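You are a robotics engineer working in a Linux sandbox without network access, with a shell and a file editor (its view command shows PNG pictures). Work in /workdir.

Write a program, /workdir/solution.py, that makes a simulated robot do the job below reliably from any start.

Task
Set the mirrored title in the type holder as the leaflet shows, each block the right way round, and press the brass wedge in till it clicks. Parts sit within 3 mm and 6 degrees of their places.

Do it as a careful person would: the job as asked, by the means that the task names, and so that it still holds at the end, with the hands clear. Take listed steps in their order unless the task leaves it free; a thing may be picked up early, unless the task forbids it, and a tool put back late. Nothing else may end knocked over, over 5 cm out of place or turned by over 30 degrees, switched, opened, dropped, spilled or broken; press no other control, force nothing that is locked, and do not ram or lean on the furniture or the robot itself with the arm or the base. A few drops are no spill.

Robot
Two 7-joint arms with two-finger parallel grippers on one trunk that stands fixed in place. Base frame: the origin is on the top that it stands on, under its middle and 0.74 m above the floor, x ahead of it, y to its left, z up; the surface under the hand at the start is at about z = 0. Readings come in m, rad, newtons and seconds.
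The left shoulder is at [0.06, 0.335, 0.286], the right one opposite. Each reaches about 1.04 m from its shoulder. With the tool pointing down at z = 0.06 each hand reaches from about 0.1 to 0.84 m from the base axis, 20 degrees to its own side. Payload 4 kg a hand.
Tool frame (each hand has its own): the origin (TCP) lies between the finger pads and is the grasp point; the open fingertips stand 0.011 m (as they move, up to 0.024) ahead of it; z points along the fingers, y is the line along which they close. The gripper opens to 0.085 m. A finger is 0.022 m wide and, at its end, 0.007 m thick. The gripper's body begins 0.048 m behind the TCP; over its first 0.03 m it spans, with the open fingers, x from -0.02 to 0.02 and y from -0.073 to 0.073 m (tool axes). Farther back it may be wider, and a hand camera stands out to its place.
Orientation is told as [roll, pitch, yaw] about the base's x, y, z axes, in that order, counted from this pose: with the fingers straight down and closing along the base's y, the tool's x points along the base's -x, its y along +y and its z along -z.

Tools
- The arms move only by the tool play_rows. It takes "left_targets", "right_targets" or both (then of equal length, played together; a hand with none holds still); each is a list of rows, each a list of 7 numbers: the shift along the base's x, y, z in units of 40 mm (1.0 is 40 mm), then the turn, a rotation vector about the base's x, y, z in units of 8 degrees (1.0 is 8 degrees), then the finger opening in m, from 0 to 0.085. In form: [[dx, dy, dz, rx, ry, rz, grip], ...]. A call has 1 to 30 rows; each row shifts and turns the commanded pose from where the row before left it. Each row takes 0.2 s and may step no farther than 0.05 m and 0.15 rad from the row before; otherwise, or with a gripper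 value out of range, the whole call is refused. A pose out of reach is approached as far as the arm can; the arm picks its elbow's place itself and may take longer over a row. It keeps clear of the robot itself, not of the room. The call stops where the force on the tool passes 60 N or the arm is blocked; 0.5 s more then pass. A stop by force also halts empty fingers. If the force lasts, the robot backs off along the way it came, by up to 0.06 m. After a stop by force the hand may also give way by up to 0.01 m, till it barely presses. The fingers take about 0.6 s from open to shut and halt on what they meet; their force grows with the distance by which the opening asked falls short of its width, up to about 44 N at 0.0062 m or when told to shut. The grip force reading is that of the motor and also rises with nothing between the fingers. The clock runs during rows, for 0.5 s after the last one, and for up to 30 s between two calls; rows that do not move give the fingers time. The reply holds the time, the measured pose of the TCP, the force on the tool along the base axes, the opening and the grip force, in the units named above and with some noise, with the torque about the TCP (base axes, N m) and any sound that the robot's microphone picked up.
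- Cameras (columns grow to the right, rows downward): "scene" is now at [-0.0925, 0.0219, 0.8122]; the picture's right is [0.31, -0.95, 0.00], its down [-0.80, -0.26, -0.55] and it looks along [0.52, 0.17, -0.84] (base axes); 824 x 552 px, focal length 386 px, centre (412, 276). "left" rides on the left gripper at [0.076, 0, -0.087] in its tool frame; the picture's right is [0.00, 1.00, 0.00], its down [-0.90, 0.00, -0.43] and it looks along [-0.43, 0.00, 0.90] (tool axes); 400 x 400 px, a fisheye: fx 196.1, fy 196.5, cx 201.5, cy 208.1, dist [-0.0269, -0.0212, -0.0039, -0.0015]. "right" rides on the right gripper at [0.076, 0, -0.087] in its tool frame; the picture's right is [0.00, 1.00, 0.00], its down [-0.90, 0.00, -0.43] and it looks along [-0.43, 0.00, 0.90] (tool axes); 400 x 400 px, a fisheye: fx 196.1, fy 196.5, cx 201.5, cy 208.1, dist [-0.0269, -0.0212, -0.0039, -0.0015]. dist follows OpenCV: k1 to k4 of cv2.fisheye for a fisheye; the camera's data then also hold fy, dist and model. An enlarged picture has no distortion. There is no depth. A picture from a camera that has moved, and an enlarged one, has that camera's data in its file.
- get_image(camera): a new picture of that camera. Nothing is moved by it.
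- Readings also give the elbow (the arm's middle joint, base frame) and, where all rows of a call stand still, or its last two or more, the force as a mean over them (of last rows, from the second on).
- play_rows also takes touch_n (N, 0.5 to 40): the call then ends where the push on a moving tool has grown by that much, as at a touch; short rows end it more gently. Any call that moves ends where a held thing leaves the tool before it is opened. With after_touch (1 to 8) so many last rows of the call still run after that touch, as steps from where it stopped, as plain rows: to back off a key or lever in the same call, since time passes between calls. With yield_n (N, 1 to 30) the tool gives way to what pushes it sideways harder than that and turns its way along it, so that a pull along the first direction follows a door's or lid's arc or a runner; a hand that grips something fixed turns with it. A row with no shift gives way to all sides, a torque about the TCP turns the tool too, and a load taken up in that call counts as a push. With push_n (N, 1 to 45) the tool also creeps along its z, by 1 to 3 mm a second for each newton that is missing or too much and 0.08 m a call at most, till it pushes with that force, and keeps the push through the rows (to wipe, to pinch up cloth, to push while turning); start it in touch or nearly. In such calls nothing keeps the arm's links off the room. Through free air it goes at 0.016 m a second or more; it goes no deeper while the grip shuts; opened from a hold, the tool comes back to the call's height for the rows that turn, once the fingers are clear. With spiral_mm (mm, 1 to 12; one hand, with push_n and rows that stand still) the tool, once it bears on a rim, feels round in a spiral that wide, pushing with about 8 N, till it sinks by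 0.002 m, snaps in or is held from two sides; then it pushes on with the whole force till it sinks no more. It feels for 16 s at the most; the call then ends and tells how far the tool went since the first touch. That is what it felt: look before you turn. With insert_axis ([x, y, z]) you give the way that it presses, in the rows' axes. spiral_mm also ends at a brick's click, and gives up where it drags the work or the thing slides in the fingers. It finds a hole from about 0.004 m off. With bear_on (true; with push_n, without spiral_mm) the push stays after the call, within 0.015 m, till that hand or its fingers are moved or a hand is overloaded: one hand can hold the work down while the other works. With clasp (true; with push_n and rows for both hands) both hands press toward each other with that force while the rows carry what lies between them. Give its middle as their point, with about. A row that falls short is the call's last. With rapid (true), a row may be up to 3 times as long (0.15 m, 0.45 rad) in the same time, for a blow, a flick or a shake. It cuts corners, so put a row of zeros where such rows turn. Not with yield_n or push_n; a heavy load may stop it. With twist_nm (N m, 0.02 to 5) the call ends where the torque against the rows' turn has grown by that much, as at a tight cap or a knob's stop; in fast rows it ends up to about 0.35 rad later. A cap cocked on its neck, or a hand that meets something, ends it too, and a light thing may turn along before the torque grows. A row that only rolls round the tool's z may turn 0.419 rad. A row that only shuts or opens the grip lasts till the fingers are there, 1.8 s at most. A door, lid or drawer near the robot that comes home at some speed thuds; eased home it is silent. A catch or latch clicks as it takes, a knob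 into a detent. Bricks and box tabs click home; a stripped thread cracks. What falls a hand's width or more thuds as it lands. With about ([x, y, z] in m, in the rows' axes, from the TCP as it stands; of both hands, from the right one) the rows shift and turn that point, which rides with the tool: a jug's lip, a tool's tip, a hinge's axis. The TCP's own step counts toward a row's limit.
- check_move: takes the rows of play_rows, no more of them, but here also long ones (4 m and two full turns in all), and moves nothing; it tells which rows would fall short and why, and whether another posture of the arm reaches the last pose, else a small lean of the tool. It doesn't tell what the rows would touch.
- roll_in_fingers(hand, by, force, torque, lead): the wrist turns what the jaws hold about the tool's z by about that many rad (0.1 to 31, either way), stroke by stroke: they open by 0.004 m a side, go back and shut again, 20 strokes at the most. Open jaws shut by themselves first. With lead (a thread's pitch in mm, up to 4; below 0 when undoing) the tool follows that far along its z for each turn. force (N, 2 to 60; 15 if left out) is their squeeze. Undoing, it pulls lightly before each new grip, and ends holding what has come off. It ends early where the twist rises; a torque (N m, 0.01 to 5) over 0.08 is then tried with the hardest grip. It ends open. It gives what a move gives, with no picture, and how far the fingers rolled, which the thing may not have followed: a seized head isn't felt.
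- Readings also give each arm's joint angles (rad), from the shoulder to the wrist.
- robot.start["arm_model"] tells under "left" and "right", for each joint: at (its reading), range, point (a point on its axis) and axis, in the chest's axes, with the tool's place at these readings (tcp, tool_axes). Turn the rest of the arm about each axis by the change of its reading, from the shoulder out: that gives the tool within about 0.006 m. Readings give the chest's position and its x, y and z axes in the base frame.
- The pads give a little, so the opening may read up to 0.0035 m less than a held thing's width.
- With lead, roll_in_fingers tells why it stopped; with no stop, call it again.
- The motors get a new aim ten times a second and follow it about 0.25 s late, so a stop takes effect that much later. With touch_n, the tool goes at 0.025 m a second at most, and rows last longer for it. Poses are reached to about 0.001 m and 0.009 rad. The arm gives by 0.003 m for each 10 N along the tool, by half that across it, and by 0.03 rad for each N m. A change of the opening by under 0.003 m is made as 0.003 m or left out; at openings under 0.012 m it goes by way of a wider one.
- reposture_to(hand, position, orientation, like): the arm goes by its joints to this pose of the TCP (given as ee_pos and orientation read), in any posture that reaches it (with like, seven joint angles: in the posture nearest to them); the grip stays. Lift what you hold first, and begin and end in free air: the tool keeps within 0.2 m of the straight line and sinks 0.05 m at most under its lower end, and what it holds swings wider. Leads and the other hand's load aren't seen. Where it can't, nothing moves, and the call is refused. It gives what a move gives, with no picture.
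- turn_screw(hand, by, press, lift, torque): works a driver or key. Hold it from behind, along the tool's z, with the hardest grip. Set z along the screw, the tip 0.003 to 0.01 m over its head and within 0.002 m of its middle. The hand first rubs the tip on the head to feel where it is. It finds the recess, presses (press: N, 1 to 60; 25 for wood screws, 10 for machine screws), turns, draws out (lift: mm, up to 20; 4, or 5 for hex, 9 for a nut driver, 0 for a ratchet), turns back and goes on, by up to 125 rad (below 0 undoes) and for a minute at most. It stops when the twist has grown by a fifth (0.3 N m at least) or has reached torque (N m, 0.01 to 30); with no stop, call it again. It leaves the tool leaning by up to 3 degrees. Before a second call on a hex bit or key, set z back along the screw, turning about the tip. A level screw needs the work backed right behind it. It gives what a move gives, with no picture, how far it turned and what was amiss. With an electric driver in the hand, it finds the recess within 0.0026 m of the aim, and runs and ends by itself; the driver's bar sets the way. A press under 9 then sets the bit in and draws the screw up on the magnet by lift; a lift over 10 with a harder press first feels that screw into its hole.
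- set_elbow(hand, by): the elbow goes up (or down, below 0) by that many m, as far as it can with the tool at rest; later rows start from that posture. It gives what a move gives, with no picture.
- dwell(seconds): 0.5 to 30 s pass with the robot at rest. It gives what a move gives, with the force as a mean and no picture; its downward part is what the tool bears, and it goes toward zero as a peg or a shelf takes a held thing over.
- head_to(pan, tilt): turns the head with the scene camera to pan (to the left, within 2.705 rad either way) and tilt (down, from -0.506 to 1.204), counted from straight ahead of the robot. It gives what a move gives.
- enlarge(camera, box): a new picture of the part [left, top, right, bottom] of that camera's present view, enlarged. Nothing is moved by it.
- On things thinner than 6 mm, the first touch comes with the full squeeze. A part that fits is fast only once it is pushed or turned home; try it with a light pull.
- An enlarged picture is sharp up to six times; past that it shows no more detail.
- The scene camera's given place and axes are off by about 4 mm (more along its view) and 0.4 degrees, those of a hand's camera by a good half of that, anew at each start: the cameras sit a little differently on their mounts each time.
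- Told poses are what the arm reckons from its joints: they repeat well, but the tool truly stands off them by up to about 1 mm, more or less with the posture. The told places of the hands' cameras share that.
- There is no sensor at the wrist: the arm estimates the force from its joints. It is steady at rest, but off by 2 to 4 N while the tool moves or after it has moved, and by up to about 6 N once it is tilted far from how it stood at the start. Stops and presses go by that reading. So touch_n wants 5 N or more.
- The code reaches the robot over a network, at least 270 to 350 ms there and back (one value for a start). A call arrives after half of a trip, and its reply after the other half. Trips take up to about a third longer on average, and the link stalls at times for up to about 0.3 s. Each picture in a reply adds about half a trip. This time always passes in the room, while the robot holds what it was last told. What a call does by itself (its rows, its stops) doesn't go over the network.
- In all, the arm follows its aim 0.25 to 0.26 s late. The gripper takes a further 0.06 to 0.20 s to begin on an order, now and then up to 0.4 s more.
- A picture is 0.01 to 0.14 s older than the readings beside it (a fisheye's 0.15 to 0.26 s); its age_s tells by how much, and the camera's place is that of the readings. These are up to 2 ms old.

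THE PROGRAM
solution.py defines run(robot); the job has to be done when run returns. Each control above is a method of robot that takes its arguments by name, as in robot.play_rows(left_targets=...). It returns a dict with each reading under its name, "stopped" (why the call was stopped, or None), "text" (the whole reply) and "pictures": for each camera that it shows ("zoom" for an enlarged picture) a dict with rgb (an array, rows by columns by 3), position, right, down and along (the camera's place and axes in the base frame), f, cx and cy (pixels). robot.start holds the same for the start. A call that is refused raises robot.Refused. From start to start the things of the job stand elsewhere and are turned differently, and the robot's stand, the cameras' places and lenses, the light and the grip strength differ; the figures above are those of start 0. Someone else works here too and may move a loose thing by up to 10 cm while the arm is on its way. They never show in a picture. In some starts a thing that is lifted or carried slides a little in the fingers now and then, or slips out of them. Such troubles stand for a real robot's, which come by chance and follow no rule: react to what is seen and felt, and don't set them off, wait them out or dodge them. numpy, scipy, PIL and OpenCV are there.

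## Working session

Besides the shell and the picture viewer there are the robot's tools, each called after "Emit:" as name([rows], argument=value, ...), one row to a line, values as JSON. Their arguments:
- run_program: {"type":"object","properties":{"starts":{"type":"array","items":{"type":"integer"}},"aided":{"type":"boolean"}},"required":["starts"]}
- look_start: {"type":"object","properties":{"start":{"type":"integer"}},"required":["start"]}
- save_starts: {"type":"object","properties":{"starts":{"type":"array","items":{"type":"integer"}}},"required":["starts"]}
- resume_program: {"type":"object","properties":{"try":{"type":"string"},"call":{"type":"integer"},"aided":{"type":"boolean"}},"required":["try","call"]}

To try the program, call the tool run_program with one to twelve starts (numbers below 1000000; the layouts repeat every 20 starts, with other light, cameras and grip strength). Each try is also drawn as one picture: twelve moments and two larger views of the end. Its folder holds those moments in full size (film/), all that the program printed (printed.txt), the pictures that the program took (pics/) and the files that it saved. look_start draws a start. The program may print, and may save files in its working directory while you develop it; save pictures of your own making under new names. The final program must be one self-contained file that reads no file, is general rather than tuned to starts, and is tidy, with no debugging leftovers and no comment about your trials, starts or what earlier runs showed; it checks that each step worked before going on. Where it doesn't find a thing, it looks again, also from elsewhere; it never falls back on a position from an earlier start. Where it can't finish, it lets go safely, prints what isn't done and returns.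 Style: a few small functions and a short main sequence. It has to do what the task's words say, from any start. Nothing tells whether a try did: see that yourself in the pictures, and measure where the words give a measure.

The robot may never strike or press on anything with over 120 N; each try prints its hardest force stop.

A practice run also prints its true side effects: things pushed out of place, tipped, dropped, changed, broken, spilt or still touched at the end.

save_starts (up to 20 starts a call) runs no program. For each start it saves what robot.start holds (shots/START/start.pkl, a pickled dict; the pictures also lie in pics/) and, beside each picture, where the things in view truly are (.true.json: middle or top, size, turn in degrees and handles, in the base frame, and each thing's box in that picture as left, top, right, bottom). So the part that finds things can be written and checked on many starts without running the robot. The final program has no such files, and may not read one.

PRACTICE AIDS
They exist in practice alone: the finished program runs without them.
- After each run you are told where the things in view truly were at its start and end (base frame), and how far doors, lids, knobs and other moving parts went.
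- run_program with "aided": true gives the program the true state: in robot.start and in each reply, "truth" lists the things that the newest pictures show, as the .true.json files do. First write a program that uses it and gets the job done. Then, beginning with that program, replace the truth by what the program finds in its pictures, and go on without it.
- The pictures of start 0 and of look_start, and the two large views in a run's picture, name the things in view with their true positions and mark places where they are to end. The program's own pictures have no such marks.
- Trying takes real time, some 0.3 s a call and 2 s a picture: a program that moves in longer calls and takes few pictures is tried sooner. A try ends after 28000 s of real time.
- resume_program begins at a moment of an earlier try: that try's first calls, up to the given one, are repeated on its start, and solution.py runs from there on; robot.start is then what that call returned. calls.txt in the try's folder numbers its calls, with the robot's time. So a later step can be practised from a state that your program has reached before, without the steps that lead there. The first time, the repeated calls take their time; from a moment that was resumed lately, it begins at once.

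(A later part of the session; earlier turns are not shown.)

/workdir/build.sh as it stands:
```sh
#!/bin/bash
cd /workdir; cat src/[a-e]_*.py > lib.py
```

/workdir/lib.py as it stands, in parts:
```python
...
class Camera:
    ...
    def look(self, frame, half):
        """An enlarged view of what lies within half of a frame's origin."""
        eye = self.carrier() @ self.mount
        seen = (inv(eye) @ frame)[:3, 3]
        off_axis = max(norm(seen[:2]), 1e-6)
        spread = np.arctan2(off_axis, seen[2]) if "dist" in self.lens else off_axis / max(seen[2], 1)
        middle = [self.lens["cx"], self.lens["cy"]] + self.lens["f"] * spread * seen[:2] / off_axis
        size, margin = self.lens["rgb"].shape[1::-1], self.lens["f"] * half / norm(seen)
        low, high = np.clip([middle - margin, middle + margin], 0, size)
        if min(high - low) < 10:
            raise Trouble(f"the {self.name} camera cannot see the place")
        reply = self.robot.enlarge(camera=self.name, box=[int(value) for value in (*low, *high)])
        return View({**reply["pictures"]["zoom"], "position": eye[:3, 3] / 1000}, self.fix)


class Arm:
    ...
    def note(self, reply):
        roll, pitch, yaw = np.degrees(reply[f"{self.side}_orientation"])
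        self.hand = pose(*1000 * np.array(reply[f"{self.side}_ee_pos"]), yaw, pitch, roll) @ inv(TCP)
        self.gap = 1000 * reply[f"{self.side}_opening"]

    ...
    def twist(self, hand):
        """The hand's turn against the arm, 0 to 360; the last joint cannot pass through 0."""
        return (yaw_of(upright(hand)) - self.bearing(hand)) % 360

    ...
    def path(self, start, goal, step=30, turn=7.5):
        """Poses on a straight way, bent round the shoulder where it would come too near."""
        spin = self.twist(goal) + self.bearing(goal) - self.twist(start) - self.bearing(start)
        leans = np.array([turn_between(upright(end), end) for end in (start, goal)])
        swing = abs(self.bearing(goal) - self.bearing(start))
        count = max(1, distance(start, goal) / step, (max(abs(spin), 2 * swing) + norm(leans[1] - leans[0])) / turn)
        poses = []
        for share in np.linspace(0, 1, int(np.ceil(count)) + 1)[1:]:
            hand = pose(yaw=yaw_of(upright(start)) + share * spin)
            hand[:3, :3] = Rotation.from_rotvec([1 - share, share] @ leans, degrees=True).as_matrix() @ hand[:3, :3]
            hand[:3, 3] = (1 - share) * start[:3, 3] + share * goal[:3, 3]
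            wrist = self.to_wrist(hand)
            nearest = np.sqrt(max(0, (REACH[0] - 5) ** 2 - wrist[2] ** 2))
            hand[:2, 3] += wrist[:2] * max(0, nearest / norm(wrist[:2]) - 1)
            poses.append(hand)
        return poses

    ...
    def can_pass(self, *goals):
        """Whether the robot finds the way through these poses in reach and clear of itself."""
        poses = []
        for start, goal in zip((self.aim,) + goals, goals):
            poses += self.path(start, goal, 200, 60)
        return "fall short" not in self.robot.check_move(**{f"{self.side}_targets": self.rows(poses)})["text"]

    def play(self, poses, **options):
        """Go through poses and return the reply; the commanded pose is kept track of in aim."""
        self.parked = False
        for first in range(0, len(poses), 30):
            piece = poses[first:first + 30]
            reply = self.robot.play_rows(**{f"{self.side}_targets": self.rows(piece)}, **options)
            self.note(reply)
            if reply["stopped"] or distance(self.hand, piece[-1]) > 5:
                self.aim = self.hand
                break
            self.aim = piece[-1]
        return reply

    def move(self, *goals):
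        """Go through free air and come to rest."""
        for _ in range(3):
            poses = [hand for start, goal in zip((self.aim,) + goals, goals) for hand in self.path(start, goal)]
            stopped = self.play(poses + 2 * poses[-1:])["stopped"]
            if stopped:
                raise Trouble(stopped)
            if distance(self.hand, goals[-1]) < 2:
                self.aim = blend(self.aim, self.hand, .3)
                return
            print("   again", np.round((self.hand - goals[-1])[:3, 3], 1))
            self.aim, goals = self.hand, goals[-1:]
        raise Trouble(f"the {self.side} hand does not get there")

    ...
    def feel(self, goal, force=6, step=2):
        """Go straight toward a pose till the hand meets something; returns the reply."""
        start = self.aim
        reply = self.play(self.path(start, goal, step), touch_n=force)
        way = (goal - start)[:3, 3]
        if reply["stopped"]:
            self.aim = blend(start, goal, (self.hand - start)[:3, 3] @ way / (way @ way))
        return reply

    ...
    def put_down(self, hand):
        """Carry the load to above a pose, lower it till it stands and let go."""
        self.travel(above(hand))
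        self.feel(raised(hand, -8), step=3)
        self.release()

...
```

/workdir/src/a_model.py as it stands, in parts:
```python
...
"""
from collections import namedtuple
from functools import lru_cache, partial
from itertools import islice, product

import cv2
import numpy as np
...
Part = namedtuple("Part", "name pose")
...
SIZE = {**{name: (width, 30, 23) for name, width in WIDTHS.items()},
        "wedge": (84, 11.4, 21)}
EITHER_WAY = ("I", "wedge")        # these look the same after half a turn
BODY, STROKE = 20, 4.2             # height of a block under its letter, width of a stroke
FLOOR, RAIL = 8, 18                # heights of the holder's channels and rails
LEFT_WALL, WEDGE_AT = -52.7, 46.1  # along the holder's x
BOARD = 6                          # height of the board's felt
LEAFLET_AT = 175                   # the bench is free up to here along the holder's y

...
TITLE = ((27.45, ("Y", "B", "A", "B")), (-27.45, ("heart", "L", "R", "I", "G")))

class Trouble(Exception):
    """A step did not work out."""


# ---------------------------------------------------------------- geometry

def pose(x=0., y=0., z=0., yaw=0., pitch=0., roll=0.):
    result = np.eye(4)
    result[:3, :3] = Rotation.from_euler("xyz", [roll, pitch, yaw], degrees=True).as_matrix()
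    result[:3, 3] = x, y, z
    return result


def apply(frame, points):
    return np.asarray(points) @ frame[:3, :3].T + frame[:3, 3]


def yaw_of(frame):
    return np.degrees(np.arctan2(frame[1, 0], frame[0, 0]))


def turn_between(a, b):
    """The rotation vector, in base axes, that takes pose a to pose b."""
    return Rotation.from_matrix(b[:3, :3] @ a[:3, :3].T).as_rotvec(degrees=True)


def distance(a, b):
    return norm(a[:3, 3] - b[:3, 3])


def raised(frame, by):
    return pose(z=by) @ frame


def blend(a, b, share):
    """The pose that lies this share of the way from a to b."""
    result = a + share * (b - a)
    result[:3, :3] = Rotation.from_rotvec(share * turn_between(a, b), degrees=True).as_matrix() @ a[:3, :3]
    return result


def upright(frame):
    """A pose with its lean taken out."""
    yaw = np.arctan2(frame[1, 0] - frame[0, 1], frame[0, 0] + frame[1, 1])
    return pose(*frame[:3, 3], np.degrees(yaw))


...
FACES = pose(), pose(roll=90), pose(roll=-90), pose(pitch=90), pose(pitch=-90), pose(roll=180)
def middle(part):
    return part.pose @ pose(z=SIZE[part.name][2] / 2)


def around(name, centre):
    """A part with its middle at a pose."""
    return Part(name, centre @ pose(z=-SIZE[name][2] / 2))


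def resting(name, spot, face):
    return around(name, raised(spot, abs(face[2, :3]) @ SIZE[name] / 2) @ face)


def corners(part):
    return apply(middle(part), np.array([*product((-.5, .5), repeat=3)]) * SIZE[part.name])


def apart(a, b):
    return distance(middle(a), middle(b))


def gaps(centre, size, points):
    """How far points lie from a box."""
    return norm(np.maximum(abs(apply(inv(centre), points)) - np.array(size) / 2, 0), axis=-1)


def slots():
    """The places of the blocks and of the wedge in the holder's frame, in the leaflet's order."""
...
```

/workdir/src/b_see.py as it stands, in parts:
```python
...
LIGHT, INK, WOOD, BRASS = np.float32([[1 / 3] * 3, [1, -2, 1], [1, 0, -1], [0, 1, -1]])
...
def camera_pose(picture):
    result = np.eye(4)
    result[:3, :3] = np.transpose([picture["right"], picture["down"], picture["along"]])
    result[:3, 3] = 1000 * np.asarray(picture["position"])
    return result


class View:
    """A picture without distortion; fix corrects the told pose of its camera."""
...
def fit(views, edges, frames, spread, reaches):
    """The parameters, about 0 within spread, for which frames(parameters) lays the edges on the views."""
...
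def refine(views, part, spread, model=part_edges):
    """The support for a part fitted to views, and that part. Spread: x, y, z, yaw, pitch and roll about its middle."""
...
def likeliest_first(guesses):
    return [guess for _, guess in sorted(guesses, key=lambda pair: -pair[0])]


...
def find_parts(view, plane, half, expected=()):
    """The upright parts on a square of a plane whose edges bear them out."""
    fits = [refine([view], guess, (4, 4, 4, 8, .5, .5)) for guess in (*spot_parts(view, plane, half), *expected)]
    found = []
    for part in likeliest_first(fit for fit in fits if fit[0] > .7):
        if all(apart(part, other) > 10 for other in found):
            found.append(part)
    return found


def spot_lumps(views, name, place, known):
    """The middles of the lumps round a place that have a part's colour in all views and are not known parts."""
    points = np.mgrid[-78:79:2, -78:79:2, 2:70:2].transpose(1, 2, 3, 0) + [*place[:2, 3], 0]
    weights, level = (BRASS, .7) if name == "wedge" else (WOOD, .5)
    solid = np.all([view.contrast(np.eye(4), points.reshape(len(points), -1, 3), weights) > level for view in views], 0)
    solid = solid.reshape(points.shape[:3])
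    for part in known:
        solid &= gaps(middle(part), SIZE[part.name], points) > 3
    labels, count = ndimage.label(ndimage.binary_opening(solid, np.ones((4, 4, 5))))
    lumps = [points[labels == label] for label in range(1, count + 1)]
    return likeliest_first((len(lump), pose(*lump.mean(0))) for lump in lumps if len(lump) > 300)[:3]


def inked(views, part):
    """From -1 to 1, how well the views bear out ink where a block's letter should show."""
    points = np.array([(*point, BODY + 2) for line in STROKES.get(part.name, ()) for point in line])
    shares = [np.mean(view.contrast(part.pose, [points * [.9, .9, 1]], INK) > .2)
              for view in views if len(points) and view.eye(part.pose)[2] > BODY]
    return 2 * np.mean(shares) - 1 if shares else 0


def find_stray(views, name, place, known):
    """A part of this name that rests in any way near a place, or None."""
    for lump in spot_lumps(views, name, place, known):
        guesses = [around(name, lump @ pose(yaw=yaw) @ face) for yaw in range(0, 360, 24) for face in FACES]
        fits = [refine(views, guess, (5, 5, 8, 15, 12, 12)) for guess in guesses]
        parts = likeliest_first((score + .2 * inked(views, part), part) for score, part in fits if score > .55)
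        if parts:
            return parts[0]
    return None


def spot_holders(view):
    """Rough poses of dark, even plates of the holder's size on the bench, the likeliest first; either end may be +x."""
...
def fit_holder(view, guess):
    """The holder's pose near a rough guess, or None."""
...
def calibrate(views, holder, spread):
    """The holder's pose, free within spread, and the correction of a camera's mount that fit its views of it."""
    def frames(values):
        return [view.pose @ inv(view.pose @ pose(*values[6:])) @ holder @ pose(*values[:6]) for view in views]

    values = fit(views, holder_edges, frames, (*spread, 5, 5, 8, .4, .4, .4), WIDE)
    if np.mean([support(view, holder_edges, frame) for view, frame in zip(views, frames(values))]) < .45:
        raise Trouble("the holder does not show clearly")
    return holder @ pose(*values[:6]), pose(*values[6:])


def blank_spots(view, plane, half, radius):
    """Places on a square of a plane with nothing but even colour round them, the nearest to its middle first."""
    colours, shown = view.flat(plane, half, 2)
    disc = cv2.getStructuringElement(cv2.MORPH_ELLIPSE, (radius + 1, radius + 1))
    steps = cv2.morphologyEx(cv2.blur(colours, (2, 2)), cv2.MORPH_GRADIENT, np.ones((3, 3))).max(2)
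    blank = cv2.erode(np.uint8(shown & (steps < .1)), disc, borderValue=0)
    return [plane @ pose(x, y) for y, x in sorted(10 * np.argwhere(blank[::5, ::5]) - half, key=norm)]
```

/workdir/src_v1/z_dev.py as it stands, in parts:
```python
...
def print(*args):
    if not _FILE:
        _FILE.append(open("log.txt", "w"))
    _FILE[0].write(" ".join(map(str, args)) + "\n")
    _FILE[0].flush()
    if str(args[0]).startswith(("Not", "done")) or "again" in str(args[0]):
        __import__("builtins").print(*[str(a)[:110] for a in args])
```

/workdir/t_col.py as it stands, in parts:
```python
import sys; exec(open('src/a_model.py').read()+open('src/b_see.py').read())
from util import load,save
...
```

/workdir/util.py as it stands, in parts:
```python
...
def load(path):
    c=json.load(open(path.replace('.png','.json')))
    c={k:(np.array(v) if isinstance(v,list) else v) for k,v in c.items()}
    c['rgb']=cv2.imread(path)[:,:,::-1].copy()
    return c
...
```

```bash
cd /workdir && python - <<'E'
import re
a=open('src/a_model.py').read()
a=a.replace('''from collections import namedtuple
from functools import lru_cache, partial
from itertools import islice, product
''','''from collections import namedtuple
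from contextlib import suppress
from functools import lru_cache, partial
from itertools import chain, islice, product
''')
a=a.replace('''BOARD = 6                          # height of the board's felt
''','''PLATE = 160, 116, 2 * RAIL         # a box round the holder's origin that holds all of it
''')
a=a.replace('''class Trouble(Exception):
    """A step did not work out."""
''','''class Trouble(Exception):
    """A step did not work out."""


class Stuck(Exception):
    """There is nothing more to try."""
''')
a=a.replace('''def turn_between(a, b):''','''def lean_of(frame):
    return np.degrees(np.arccos(np.clip(frame[2, 2], -1, 1)))


def turn_between(a, b):''')
a=a.replace('''def corners(part):
    return apply(middle(part), np.array([*product((-.5, .5), repeat=3)]) * SIZE[part.name])


''','')
a=a.replace('''def raised(frame, by):''','''def near(a, b, shift, turn):
    return distance(a, b) < shift and norm(turn_between(a, b)) < turn


def raised(frame, by):''')
open('src/a_model.py','w').write(a)

b=open('src/b_see.py').read()
b=b.replace('''    points = np.mgrid[-78:79:2, -78:79:2, 2:70:2].transpose(1, 2, 3, 0) + [*place[:2, 3], 0]
    weights, level = (BRASS, .7) if name == "wedge" else (WOOD, .5)''','''    points = np.mgrid[-90:91:2, -90:91:2, 2:94:2].transpose(1, 2, 3, 0) + [*place[:2, 3], 0]
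    weights, level = (BRASS, .65) if name == "wedge" else (WOOD + INK / 2, .33)''')
b=b.replace('''def find_stray(views, name, place, known):
    """A part of this name that rests in any way near a place, or None."""
    for lump in spot_lumps(views, name, place, known):
        guesses = [around(name, lump @ pose(yaw=yaw) @ face) for yaw in range(0, 360, 24) for face in FACES]
        fits = [refine(views, guess, (5, 5, 8, 15, 12, 12)) for guess in guesses]
        parts = likeliest_first((score + .2 * inked(views, part), part) for score, part in fits if score > .55)
        if parts:
            return parts[0]
    return None
''','''def fit_lump(views, name, lump):
    """The ways in which a part of this name, resting on any face, explains a lump; the likeliest first."""
    guesses = [around(name, lump @ pose(yaw=yaw) @ face) for yaw in range(0, 360, 24) for face in FACES]
    fits = [refine(views, guess, (5, 5, 8, 15, 12, 12)) for guess in guesses]
    return likeliest_first((score + .2 * inked(views, part), part) for score, part in fits if score > .55)
''')
b=b.replace("(4, 4, 4, 8, .5, .5)) for guess in (*spot_parts","(4, 4, 4, 8, .1, .1)) for guess in (*spot_parts")
open('src/b_see.py','w').write(b)
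E
cat > src/c_arm.py <<'E'


# ---------------------------------------------------------------- the robot
# A hand's frame has its origin between the fingertips, z back along the fingers, y along their
# closing; its camera is on the -x side.

TCP = pose(z=24)
WRIST = pose(z=333.5)
REACH = 255, 715                   # least and greatest distance from shoulder to wrist
TRAVEL = 53                        # fingertip height at which a held part clears all others
PARKED = {"left": (75, 280), "right": (30, 480)}    # bearing from the shoulder, and height


def above(hand):
    """The pose over a grip in which the hand and its load are clear of all parts."""
    return raised(hand, max(TRAVEL - hand[2, 3], 32 + lean_of(hand)))


class Camera:
    def __init__(self, robot, name, picture, carrier=lambda: np.eye(4)):
        self.robot, self.name, self.lens, self.carrier = robot, name, picture, carrier
        self.mount = inv(carrier()) @ camera_pose(picture)
        self.fix = np.eye(4)

    def look(self, frame, half):
        """An enlarged view of what lies within half of a frame's origin."""
        eye = self.carrier() @ self.mount
        seen = (inv(eye) @ frame)[:3, 3]
        off_axis = max(norm(seen[:2]), 1e-6)
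        spread = np.arctan2(off_axis, seen[2]) if "dist" in self.lens else off_axis / max(seen[2], 1)
        centre = [self.lens["cx"], self.lens["cy"]] + self.lens["f"] * spread * seen[:2] / off_axis
        size, margin = self.lens["rgb"].shape[1::-1], self.lens["f"] * half / norm(seen)
        low, high = np.clip([centre - margin, centre + margin], 0, size)
        if min(high - low) < 10:
            raise Trouble(f"the {self.name} camera cannot see the place")
        reply = self.robot.enlarge(camera=self.name, box=[int(value) for value in (*low, *high)])
        return View({**reply["pictures"]["zoom"], "position": eye[:3, 3] / 1000}, self.fix)


class Arm:
    def __init__(self, robot, side):
        self.robot, self.side, self.sign = robot, side, 1 if side == "left" else -1
        self.shoulder = np.array([60, 330 * self.sign, 286])
        bearing, height = PARKED[side]
        self.home = pose(*self.shoulder[:2], height, bearing) @ pose(x=290, yaw=180)
        self.note(robot.start)
        self.aim, self.opening = self.hand, 85
        self.taken_at = None
        self.camera = Camera(robot, side, robot.start["pictures"][side], lambda: self.hand)

    def note(self, reply):
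        roll, pitch, yaw = np.degrees(reply[f"{self.side}_orientation"])
        self.hand = pose(*1000 * np.array(reply[f"{self.side}_ee_pos"]), yaw, pitch, roll) @ inv(TCP)
        self.gap = 1000 * reply[f"{self.side}_opening"]

    def to_wrist(self, hand):
        return (hand @ WRIST)[:3, 3] - self.shoulder

    def bearing(self, hand):
        x, y, _ = self.to_wrist(hand)
        return np.degrees(np.arctan2(y, x))

    def twist(self, hand):
        """The hand's turn against the arm, 0 to 360; the last joint cannot pass through 0."""
        return (yaw_of(upright(hand)) - self.bearing(hand)) % 360

    def reaches(self, hand):
        """Whether a pose is in reach, without a lean to the arm's own side that would swing the elbow out."""
        x, y, z = self.to_wrist(hand)
        outward = self.sign * (x * hand[1, 2] - y * hand[0, 2]) / np.hypot(x, y)
        return REACH[0] < norm([x, y, z]) < REACH[1] and outward < .6 * (hand[2, 2] - .48) and 25 < self.twist(hand) < 335

    def path(self, start, goal, step=30, turn=7.5):
        """Poses on a straight way, bent round the shoulder where it would come too near."""
        spin = self.twist(goal) + self.bearing(goal) - self.twist(start) - self.bearing(start)
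        leans = np.array([turn_between(upright(end), end) for end in (start, goal)])
        swing = abs(self.bearing(goal) - self.bearing(start))
        count = max(1, distance(start, goal) / step, (max(abs(spin), 2 * swing) + norm(leans[1] - leans[0])) / turn)
        poses = []
        for share in np.linspace(0, 1, int(np.ceil(count)) + 1)[1:]:
            hand = pose(yaw=yaw_of(upright(start)) + share * spin)
            hand[:3, :3] = Rotation.from_rotvec([1 - share, share] @ leans, degrees=True).as_matrix() @ hand[:3, :3]
            hand[:3, 3] = (1 - share) * start[:3, 3] + share * goal[:3, 3]
            wrist = self.to_wrist(hand)
            nearest = np.sqrt(max(0, (REACH[0] - 5) ** 2 - wrist[2] ** 2))
            hand[:2, 3] += wrist[:2] * max(0, nearest / norm(wrist[:2]) - 1)
            poses.append(hand)
        return poses

    def route(self, goals, *limits):
        return [hand for start, goal in zip([self.aim, *goals], goals) for hand in self.path(start, goal, *limits)]

    def rows(self, poses):
        tcps = [hand @ TCP for hand in [self.aim] + poses]
        return {f"{self.side}_targets": [[*map(float, (b - a)[:3, 3] / 40), *map(float, turn_between(a, b) / 8),
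                                          self.opening / 1000] for a, b in zip(tcps, tcps[1:])]}

    def can_pass(self, *goals):
        """Whether the robot finds the way through these poses in reach and clear of itself."""
        try:
            return "fall short" not in self.robot.check_move(**self.rows(self.route(goals, 200, 60)))["text"]
        except self.robot.Refused:
            return False

    def play(self, poses, **options):
        """Go through poses and return the reply; the commanded pose is kept track of in aim."""
        for first in range(0, len(poses), 30):
            piece = poses[first:first + 30]
            reply = self.robot.play_rows(**self.rows(piece), **options)
            self.note(reply)
            if reply["stopped"] or distance(self.hand, piece[-1]) > 5:
                self.aim = self.hand
                break
            self.aim = piece[-1]
        return reply

    def move(self, goal):
        """Go through free air and come to rest."""
        for _ in range(3):
            stopped = self.play(self.route([goal]) + [goal, goal])["stopped"]
            if stopped:
                raise Trouble(stopped)
            if distance(self.hand, goal) < 2:
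                self.aim = blend(self.aim, self.hand, .3)
                return
            self.aim = self.hand
        raise Trouble(f"the {self.side} hand does not get there")

    def lift(self):
        self.move(above(self.aim))

    def feel(self, goal, force=6, step=2):
        """Go straight toward a pose till the hand meets something; returns the reply."""
        start = self.aim
        reply = self.play(self.path(start, goal, step), touch_n=force)
        way = (goal - start)[:3, 3]
        if reply["stopped"]:
            self.aim = blend(start, goal, (self.hand - start)[:3, 3] @ way / (way @ way))
        return reply

    def slide(self, by):
        goal = pose(*by) @ self.aim
        self.play(self.path(self.aim, goal, 1) + [goal])

    def set_opening(self, opening):
        self.opening = opening
        self.play([self.aim] * 4)

    def holds(self):
        return self.taken_at is not None and self.gap > self.opening + 2.5

    def release(self):
        self.set_opening(self.gap + 8)
        self.taken_at = None
        self.lift()

    def put_down(self, hand):
        """Carry the load to above a pose, lower it till it stands and let go."""
        self.move(above(hand))
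        self.move(raised(hand, 20))
        self.feel(raised(hand, -8))
        self.release()

    def let_go(self):
        """Put a load back where it was taken and rise clear of the parts; returns where to look for the load."""
        self.lift()
        if self.holds():
            self.put_down(self.taken_at)
        came_from, self.taken_at = self.hand if self.taken_at is None else self.taken_at, None
        return blend(self.hand, came_from, 45 / max(45, distance(self.hand, came_from)))

    def views_round(self, place, turn):
        """Three views of a place from as near as the hand gets, or none if that is not near enough."""
        over = pose(*place[:2, 3], 110)
        radius = np.clip(norm(self.to_wrist(over)[:2]), 270, 660)
        hand = pose(*self.shoulder[:2], 110, self.bearing(over)) @ pose(radius, yaw=180)
        hands = [hand @ pose(yaw=yaw) for yaw in (-turn, 0, turn)]
        self.opening, views = 85, []
        if distance(hand, over) < 80 and self.can_pass(*hands):
            for hand in hands:
                self.move(hand)
                views.append(self.camera.look(raised(over, -95), 95))
        return views

    def park(self):
        """Take the hand out of the other's way and out of the head's view."""
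        if not near(self.hand, self.home, 20, 10):
            self.move(self.home)

    def straighten(self):
        """Park by the joints, from any posture, with the elbow up."""
        like = np.radians([-self.sign * PARKED[self.side][0], 0, 0, 95, 0, 85, 0])
        self.note(self.robot.reposture_to(hand=self.side, position=list((self.home @ TCP)[:3, 3] / 1000),
                                          orientation=[0, 0, np.radians(yaw_of(self.home))], like=list(like)))
        self.aim = self.hand
E
cat > src/d_plan.py <<'E'


# ---------------------------------------------------------------- choosing grips
# A grip is the pose of the hand in the frame of the part that it holds.

Move = namedtuple("Move", "arm part grip target is_last")


def setting_grips(name):
    """Upright grips on a block's ends that stay above the rails and leave the side toward its left neighbour free."""
    return [pose(max(0, 12 - SIZE[name][0] / 2), 0, 12.5, yaw) for yaw in (180, 0)]


def shifting_grips(name):
    """Grips from all round a part that stay clear of the bench on each face that it can be set down on."""
    half = np.array(SIZE[name]) / 2
    for across in pose(), pose(roll=90) if name == "wedge" else pose(yaw=90):
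        for angle, yaw in product(range(0, 360, 15), (180, 0)):
            grip = across @ pose(pitch=angle) @ pose(yaw=yaw)
            back = grip[:3, 2].round(3)
            depth = np.maximum(.6 * half - 6, 2.5 - half + 11 * np.sqrt(1 - back ** 2))
            grip[:3, 3] = np.sign(back) * (abs(back) > .47) * depth + [0, 0, half[2]]
            yield grip


def ways_round(part):
    return [part, Part(part.name, part.pose @ pose(yaw=180))] if part.name in EITHER_WAY else [part]


def span(name, grip):
    """A part's size along the closing of the fingers."""
    return round(abs(grip[:3, 1]) @ SIZE[name], 1)


def steepness(move):
    return round(max(lean_of(move.part.pose @ move.grip), lean_of(move.target @ move.grip)) / 5)


@lru_cache(None)
def hand_points(opening):
    """Points on the fingers, the knuckles, the gripper's body, the wrist and the camera."""
    points = np.array([*product(range(-11, 12, 2), opening / 2 + np.array([0, 3.5, 7]), (0, 4, 8, 14, 22)),
                       *product((-20, 0, 20), np.linspace(0, opening / 2 + 25, 4), (40, 55, 72, 87)),
                       *product((-40, 40), (0, 20, 40), (102, 120, 140, 200, 330)),
                       *product((-105, -80, -55), (0, 20, 40), (85,))])
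    return np.vstack([points, points * [1, -1, 1]])


def room(hand, opening, others, holder):
    """How far a hand keeps from the leaflet, other parts and the bench; the fingertips may come to rest a little early."""
    points = apply(hand, hand_points(opening))
    x, y, z = apply(inv(holder), points).T
    in_channel = (abs(x) < 52) & (abs(abs(y) - TITLE[0][0]) < 14.5)
    ground = np.where(in_channel, FLOOR, RAIL * (gaps(holder, PLATE, points * [1, 1, 0]) < 2))
    lowest = np.where(hand_points(opening)[:, 2] < 30, ground - 4, np.maximum(ground, 12))
    return min(min(z - lowest), min(LEAFLET_AT + .7 * z - y),
               *(gaps(middle(part), SIZE[part.name], points).min() for part in others))
E
cat > src/e_job.py <<'E'


# ---------------------------------------------------------------- the bench

class Bench:
    """The robot at its bench, with what it knows of the holder and the parts."""

    def __init__(self, robot):
        self.robot = robot
        self.arms = [Arm(robot, "right"), Arm(robot, "left")]
        self.head = self.holder = self.setter = None
        self.loose, self.seated = [], []
        self.failed_grips = []
        self.hunch = self.arms[1].home     # where a part that the head does not see is likeliest to be

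    def park(self, but=None):
        for arm in self.arms:
            if arm is not but:
                arm.park()

    def measure_holder(self, rough):
        """Learn from close views how the hands' cameras sit; the first hand to reach the holder measures it and sets."""
        for arm in self.arms:
            self.park(but=arm)
            with suppress(Trouble):
                holder, arm.camera.fix = calibrate(arm.views_round(rough, 80), rough, (8, 8, .3, 2, .1, .1))
                if not self.setter:
                    self.setter, self.holder = arm, holder

    def find_holder(self):
        for pan in (.45, 0, .9, -.45):
            for arm in self.arms:
                arm.straighten()
            self.robot.head_to(pan=pan, tilt=1.05)
            picture = self.robot.get_image(camera="scene")["pictures"]["scene"]
            self.head = Camera(self.robot, "scene", picture)
            for guess in spot_holders(View(picture)):
                self.park()
                view = self.head.look(guess, 110)
                rough = fit_holder(view, guess)
                if rough is not None:
                    self.measure_holder(upright(raised(rough, -rough[2, 3])))
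                if self.setter:
                    self.head.fix = calibrate([view], self.holder, [.05] * 6)[1]
                    return
        raise Stuck("the holder was not found")

    def remember(self, parts):
        self.loose = parts + [part for part in self.loose if all(apart(part, new) > 12 for new in parts)]

    def forget(self, part):
        self.loose = [other for other in self.loose if apart(other, part) > 1]

    def see(self, view, place, half):
        """Remember and return the loose parts that a view shows on a square of the bench."""
        plane = pose(*place[:2, 3], 3, yaw_of(self.holder))
        expected = [part for part in self.loose if distance(part.pose, plane) < half]
        found = [part for part in find_parts(view, plane, half, expected)
                 if (inv(self.holder) @ part.pose)[1, 3] < LEAFLET_AT and all(apart(part, other) > 8 for other in self.seated)]
        self.remember(found)
        return found

    def survey(self, place):
        """Views from round a place, by the first hand that gets there."""
        for arm in self.arms:
            self.park(but=arm)
            views = arm.views_round(place, 115)
            if views:
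                self.see(views[1], place, 85)
                return views
        return []

    def inspect(self, name, place):
        """Look closely round a place for a part that may rest in any way."""
        for _ in range(2):
            views = self.survey(place)
            self.loose = [part for part in self.loose if not part.name == name == "wedge"]
            lumps = views and spot_lumps(views, name, place, self.loose + self.seated)
            if not lumps:
                return
            place, off = lumps[0], norm((lumps[0] - place)[:2, 3])
            if off < 25:
                break
        self.remember(fit_lump(views, name, place)[:1])

    def search(self, name):
        """Look over the bench, first with the head, then with the hands, pausing after each look."""
        yield
        self.park()
        for x, y in product((-220, -440, 0), (50, -190)):
            place = self.holder @ pose(x, y)
            self.see(self.head.look(raised(place, 15), 150), place, 135)
        yield
        places = [self.holder @ pose(x, y) for x, y in product(range(-550, 200, 110), range(-330, 150, 110))]
        for place in sorted(places, key=partial(distance, self.hunch)):
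            yield self.inspect(name, place)

    def find(self, name):
        for _ in self.search(name):
            parts = [part for part in self.loose if part.name == name]
            if parts:
                return parts
        raise Stuck(f"no loose {name} was found")

    def opening_for(self, arm, part, grip):
        """The opening that leaves the most room to a part and to the things around it, or None if the grip is not possible."""
        hand = part.pose @ grip
        if hand[2, 2] < .47 or abs(hand[2, 1]) > .42 or not (arm.reaches(hand) and arm.reaches(above(hand))):
            return None
        others = [other for other in self.loose + self.seated if 1 < distance(other.pose, part.pose) < 200]
        width = span(part.name, grip)
        best, extra = 0, 0
        for trial in 14, 11, 8, 5:
            if trial / 2 > best:
                best, extra = max((best, extra), (min(trial / 2, room(hand, width + trial, others, self.holder)), trial))
        return width + extra if best > 1.3 and not any(near(hand, failed, 4, 10) for failed in self.failed_grips) else None

    def stops(self, name):
        """The ways in which a part could rest on free spots of the bench."""
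        self.park()
        plane, radius = self.holder @ pose(-160, -30, 3), 56 if name == "wedge" else 36
        spots = []
        for spot in blank_spots(self.head.look(plane, 200), plane, 180, radius):
            if gaps(self.holder, PLATE, spot[:3, 3]) > radius and all(distance(spot, other) > 45 for other in spots):
                spots.append(spot)
        return [resting(name, spot @ pose(yaw=yaw), face) for spot in spots[:12] for yaw in range(0, 360, 45) for face in FACES[:5]]

    def ways(self, parts, slot):
        """The first moves of the ways in which one of these parts can get into a slot, the shortest ways first."""
        goal, stops = self.holder @ slot.pose, None
        onward = [(self.setter, grip, goal) for grip in setting_grips(slot.name) if self.setter.reaches(goal @ grip)]
        for level in range(5):
            yield from sorted((Move(arm, part, grip, target, level == 0) for arm, grip, target in onward
                               for part in chain(*map(ways_round, parts)) if self.opening_for(arm, part, grip)), key=steepness)
            stops = self.stops(slot.name) if stops is None else stops
            holds = {(arm, grip.tobytes()): grip for arm, grip, _ in onward}
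            counts = [sum(bool(self.opening_for(arm, stop, grip)) for (arm, _), grip in holds.items()) for stop in stops]
            useful = likeliest_first(pair for pair in zip(counts, stops) if pair[0])
            stops = [stop for count, stop in zip(counts, stops) if not count]
            onward = [(arm, grip, stop.pose) for arm in self.arms for grip in shifting_grips(slot.name)
                      for stop in islice((stop for stop in useful if self.opening_for(arm, stop, grip)), 0, 6, 2)]

    def plan(self, slot):
        """The next move toward filling a slot; if the part for it is hemmed in, one that takes a neighbour away."""
        parts = self.find(slot.name)
        neighbours = [(other, next(own for own in slots() if own.name == other.name))
                      for other in sorted(self.loose, key=partial(apart, parts[0])) if 1 < apart(other, parts[0]) < 70]
        clearing = (move for other, own in neighbours for move in self.ways([other], own) if not move.is_last)
        for move in chain(self.ways(parts, slot), clearing):
            take, put = move.part.pose @ move.grip, move.target @ move.grip
            self.park(but=move.arm)
            if move.arm.can_pass(above(take), take, above(take), above(put), put):
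                return move
        raise Stuck(f"{slot.name} cannot be gripped")


# ---------------------------------------------------------------- handling

def look_before_taking(bench, move):
    """Bring the hand over a part and return the part as its camera shows it."""
    arm, part = move.arm, move.part
    arm.opening = span(part.name, move.grip) + 14
    arm.move(above(part.pose @ move.grip))
    for seen in chain(*map(ways_round, bench.see(arm.camera.look(middle(part), 66), part.pose, 60))):
        if seen.name == part.name and near(seen.pose, part.pose, 12, 15):
            return seen
    bench.forget(part)
    raise Trouble(f"{part.name} is no longer where it was")


def take(bench, move):
    """Grip a part and lift it."""
    arm, part = move.arm, look_before_taking(bench, move)
    hand, width = part.pose @ move.grip, span(part.name, move.grip)
    opening = bench.opening_for(arm, part, move.grip)
    if not opening:
        raise Trouble(f"there is no room for the fingers round {part.name}")
    bench.forget(part)
    arm.opening = opening
    arm.move(raised(hand @ pose(z=9), 9))
    if arm.feel(hand, force=8, step=3)["stopped"]:
        arm.slide((0, 0, 1))
    if distance(arm.hand, hand) < 6:
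        arm.set_opening(width - 7)
    if abs(arm.gap - width + 1) > 3:
        arm.set_opening(opening)
        bench.failed_grips.append(hand)
        raise Trouble(f"the fingers did not get hold of {part.name}")
    arm.taken_at = arm.aim
    arm.lift()
    if not arm.holds():
        raise Trouble(f"{part.name} is not in the fingers")


def measure_grip(arm, name, grip):
    """The grip as the hand's camera shows it."""
    held = arm.hand @ inv(grip)
    view = arm.camera.look(raised(held, 15), 55 if name == "wedge" else 30)
    fits = [refine([view], Part(name, held @ pose(x, 0, z)), (3, .5, 3, .5, .7, .5), held_edges)
            for x, z in ((0, 0), (3, 0), (-3, 0), (0, 4), (0, -4))]
    score, part = max(fits, key=lambda fit: fit[0])
    seen = inv(part.pose) @ arm.hand
    if not arm.holds() or score < .5 or distance(seen, grip) > 6:
        raise Trouble(f"{name} has slid in the fingers")
    return seen


def insert(arm, holder, slot, grip):
    """Lower the held part into its slot, push a block up to its left neighbour, and let go."""
    is_block = slot.name != "wedge"
    for x, y in ((0, 0), (1, 0), (-1, 0), (0, .9), (0, -.9)):
        lead = 3 + 2 * x if is_block else x
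        target = holder @ pose(lead, y) @ slot.pose
        arm.move(above(target @ grip))
        grip = measure_grip(arm, slot.name, grip)
        arm.move(raised(target @ grip, 24))
        arm.feel(raised(target @ grip, -3))
        if (arm.hand - target @ grip)[2, 3] < (2.5 if is_block else 4):
            if is_block:
                arm.slide(holder[:3, 0] * -(lead + .7))
            return arm.release()
        arm.lift()
    raise Trouble(f"{slot.name} does not go into its slot")


def is_seated(view, part):
    """Whether a view shows a part where it is meant to be."""
    score, seen = refine([view], part, (2, 2, 2, 3, 1, 1), face_edges)
    return score > .5 and norm((seen.pose - part.pose)[:2, 3]) < 2.5 and near(seen.pose, part.pose, 4.5, 5)


def set_part(bench, slot):
    """Bring a part into its slot, by way of free spots where it cannot be gripped for that as it lies."""
    move = None
    for _ in range(20):
        try:
            if move:
                bench.hunch = move.arm.let_go()
                bench.inspect(move.part.name, bench.hunch)
            move = bench.plan(slot)
            take(bench, move)
            if not move.is_last:
                move.arm.put_down(move.target @ move.grip)
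                continue
            insert(move.arm, bench.holder, slot, move.grip)
            placed = Part(slot.name, move.target)
            if is_seated(move.arm.camera.look(raised(move.target, BODY), 55), placed):
                return bench.seated.append(placed)
            raise Trouble(f"{slot.name} does not sit right")
        except (Trouble, bench.robot.Refused) as trouble:
            print(f"{trouble}; trying again")
    raise Stuck(f"{slot.name} could not be set")


def over_holder(bench, x, height):
    """Bring the setting hand upright over the holder's middle line, closing along the rows; returns its arm."""
    arm = bench.setter
    bench.park(but=arm)
    for yaw in (90, -90):
        hand = bench.holder @ pose(x, 0, height, yaw)
        if arm.reaches(hand) and arm.can_pass(hand):
            arm.move(hand)
            return arm
    raise Trouble("the hand does not reach the holder")


def check_seated(bench):
    """Look over the holder, and no longer count as seated what does not show in its slot."""
    arm = over_holder(bench, 0, 75)
    arm.set_opening(85)
    view = arm.camera.look(bench.holder @ pose(z=28), 65)
    bench.seated = [part for part in bench.seated if is_seated(view, part)]


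def unfilled(bench, wanted):
    return [slot for slot in wanted if all(distance(bench.holder @ slot.pose, part.pose) > 1 for part in bench.seated)]


def fill(bench, wanted):
    """Set parts in the slots that lack them till a look over the holder shows them all filled."""
    for _ in range(3):
        for slot in unfilled(bench, wanted):
            set_part(bench, slot)
        check_seated(bench)
        if not unfilled(bench, wanted):
            return
    raise Stuck("not all parts sit right")


def press_wedge(bench):
    """Press on the wedge's middle with the shut fingers till it clicks."""
    for force in (30, 40):
        arm = over_holder(bench, WEDGE_AT, TRAVEL)
        arm.set_opening(0)
        arm.move(raised(arm.aim, 37 - TRAVEL))
        reply = arm.feel(raised(arm.aim, -24), force, step=1)
        arm.lift()
        if any(sound in reply["text"] for sound in ("snap", "click")):
            return
    raise Stuck("the wedge did not click")


def run(robot):
    bench = Bench(robot)
    *blocks, wedge = slots()
    try:
        bench.find_holder()
        fill(bench, blocks)
        fill(bench, [*blocks, wedge])
        press_wedge(bench)
        check_seated(bench)
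        if unfilled(bench, [*blocks, wedge]):
            raise Stuck("not all parts sit right")
        print("done")
    except (Trouble, Stuck, robot.Refused) as trouble:
        print(f"Not finished: {trouble}")
    for arm in bench.arms:
        with suppress(Trouble, robot.Refused):
            if arm.taken_at is not None:
                arm.let_go()
            arm.park()
E
sed -i 's/    if np.mean(\[support(view, holder_edges, frame) for view, frame in zip(views, frames(values))\]) < .45:/    if np.mean([support(view, holder_edges, frame) for view, frame in zip(views, frames(values))]) < .45:/' src/b_see.py
./build.sh; python -c "import lib"; cat topple_data.py
```

```text
import pickle
def run(robot):
    bench = Bench(robot)
    bench.find_holder()
    rng = np.random.default_rng(int(abs(bench.holder[0, 3]) * 1000) % 9973)
    arm = bench.setter
    out = []
    for _ in islice(bench.search(), 2):
        pass
    for name in ["wedge", "I", "B", "heart", "G", "Y", "A", "R", "L"]:
        parts = [p for p in bench.loose if p.name == name]
        if not parts:
            continue
        place = bench.holder @ pose(rng.uniform(-230, 40), rng.uniform(-50, 70), 25, rng.uniform(0, 360))
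        targets = [place @ pose(yaw=y) for y in range(0, 360, 45)]
        grips = shifting_grips(name)[:4]
        grips = [grips[i] for i in rng.permutation(len(grips))]
        move = bench.first_possible(m for m in bench.moves(arm, parts[0], grips, targets))
        if not move:
            continue
        try:
            take(bench, move)
            hand = raised(move.target @ move.grip, 25)
            hand = hand @ (pose(roll=rng.choice([-35, 35])) if name == "wedge" else pose(pitch=rng.choice([50, 60])))
            if not arm.can_pass(hand):
                arm.let_go(); continue
            arm.travel(hand)
            arm.set_opening(70); arm.load = None
            arm.move(raised(arm.aim, 50))
        except Trouble as t:
            print(t); arm.load = None
        arm.opening = 85
        views = []
        for yaw in (0, 115, -115):
            hand = arm.lookout(place, 85) @ pose(yaw=yaw) @ pose(x=-30)
            if arm.can_pass(hand):
                arm.travel(hand)
                views.append(arm.camera.look(raised(place, -10), 85))
        r = robot.get_image(camera="right")
        for v in views:
            v.rgb = np.uint8(v.rgb + .5)
        out.append(dict(name=name, place=place, views=[v.__dict__ for v in views], truth=r.get("truth"), holder=bench.holder, loose=[tuple(p) for p in bench.loose]))
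    bench.park()
    pickle.dump(out, open("topple.pkl", "wb"))
```

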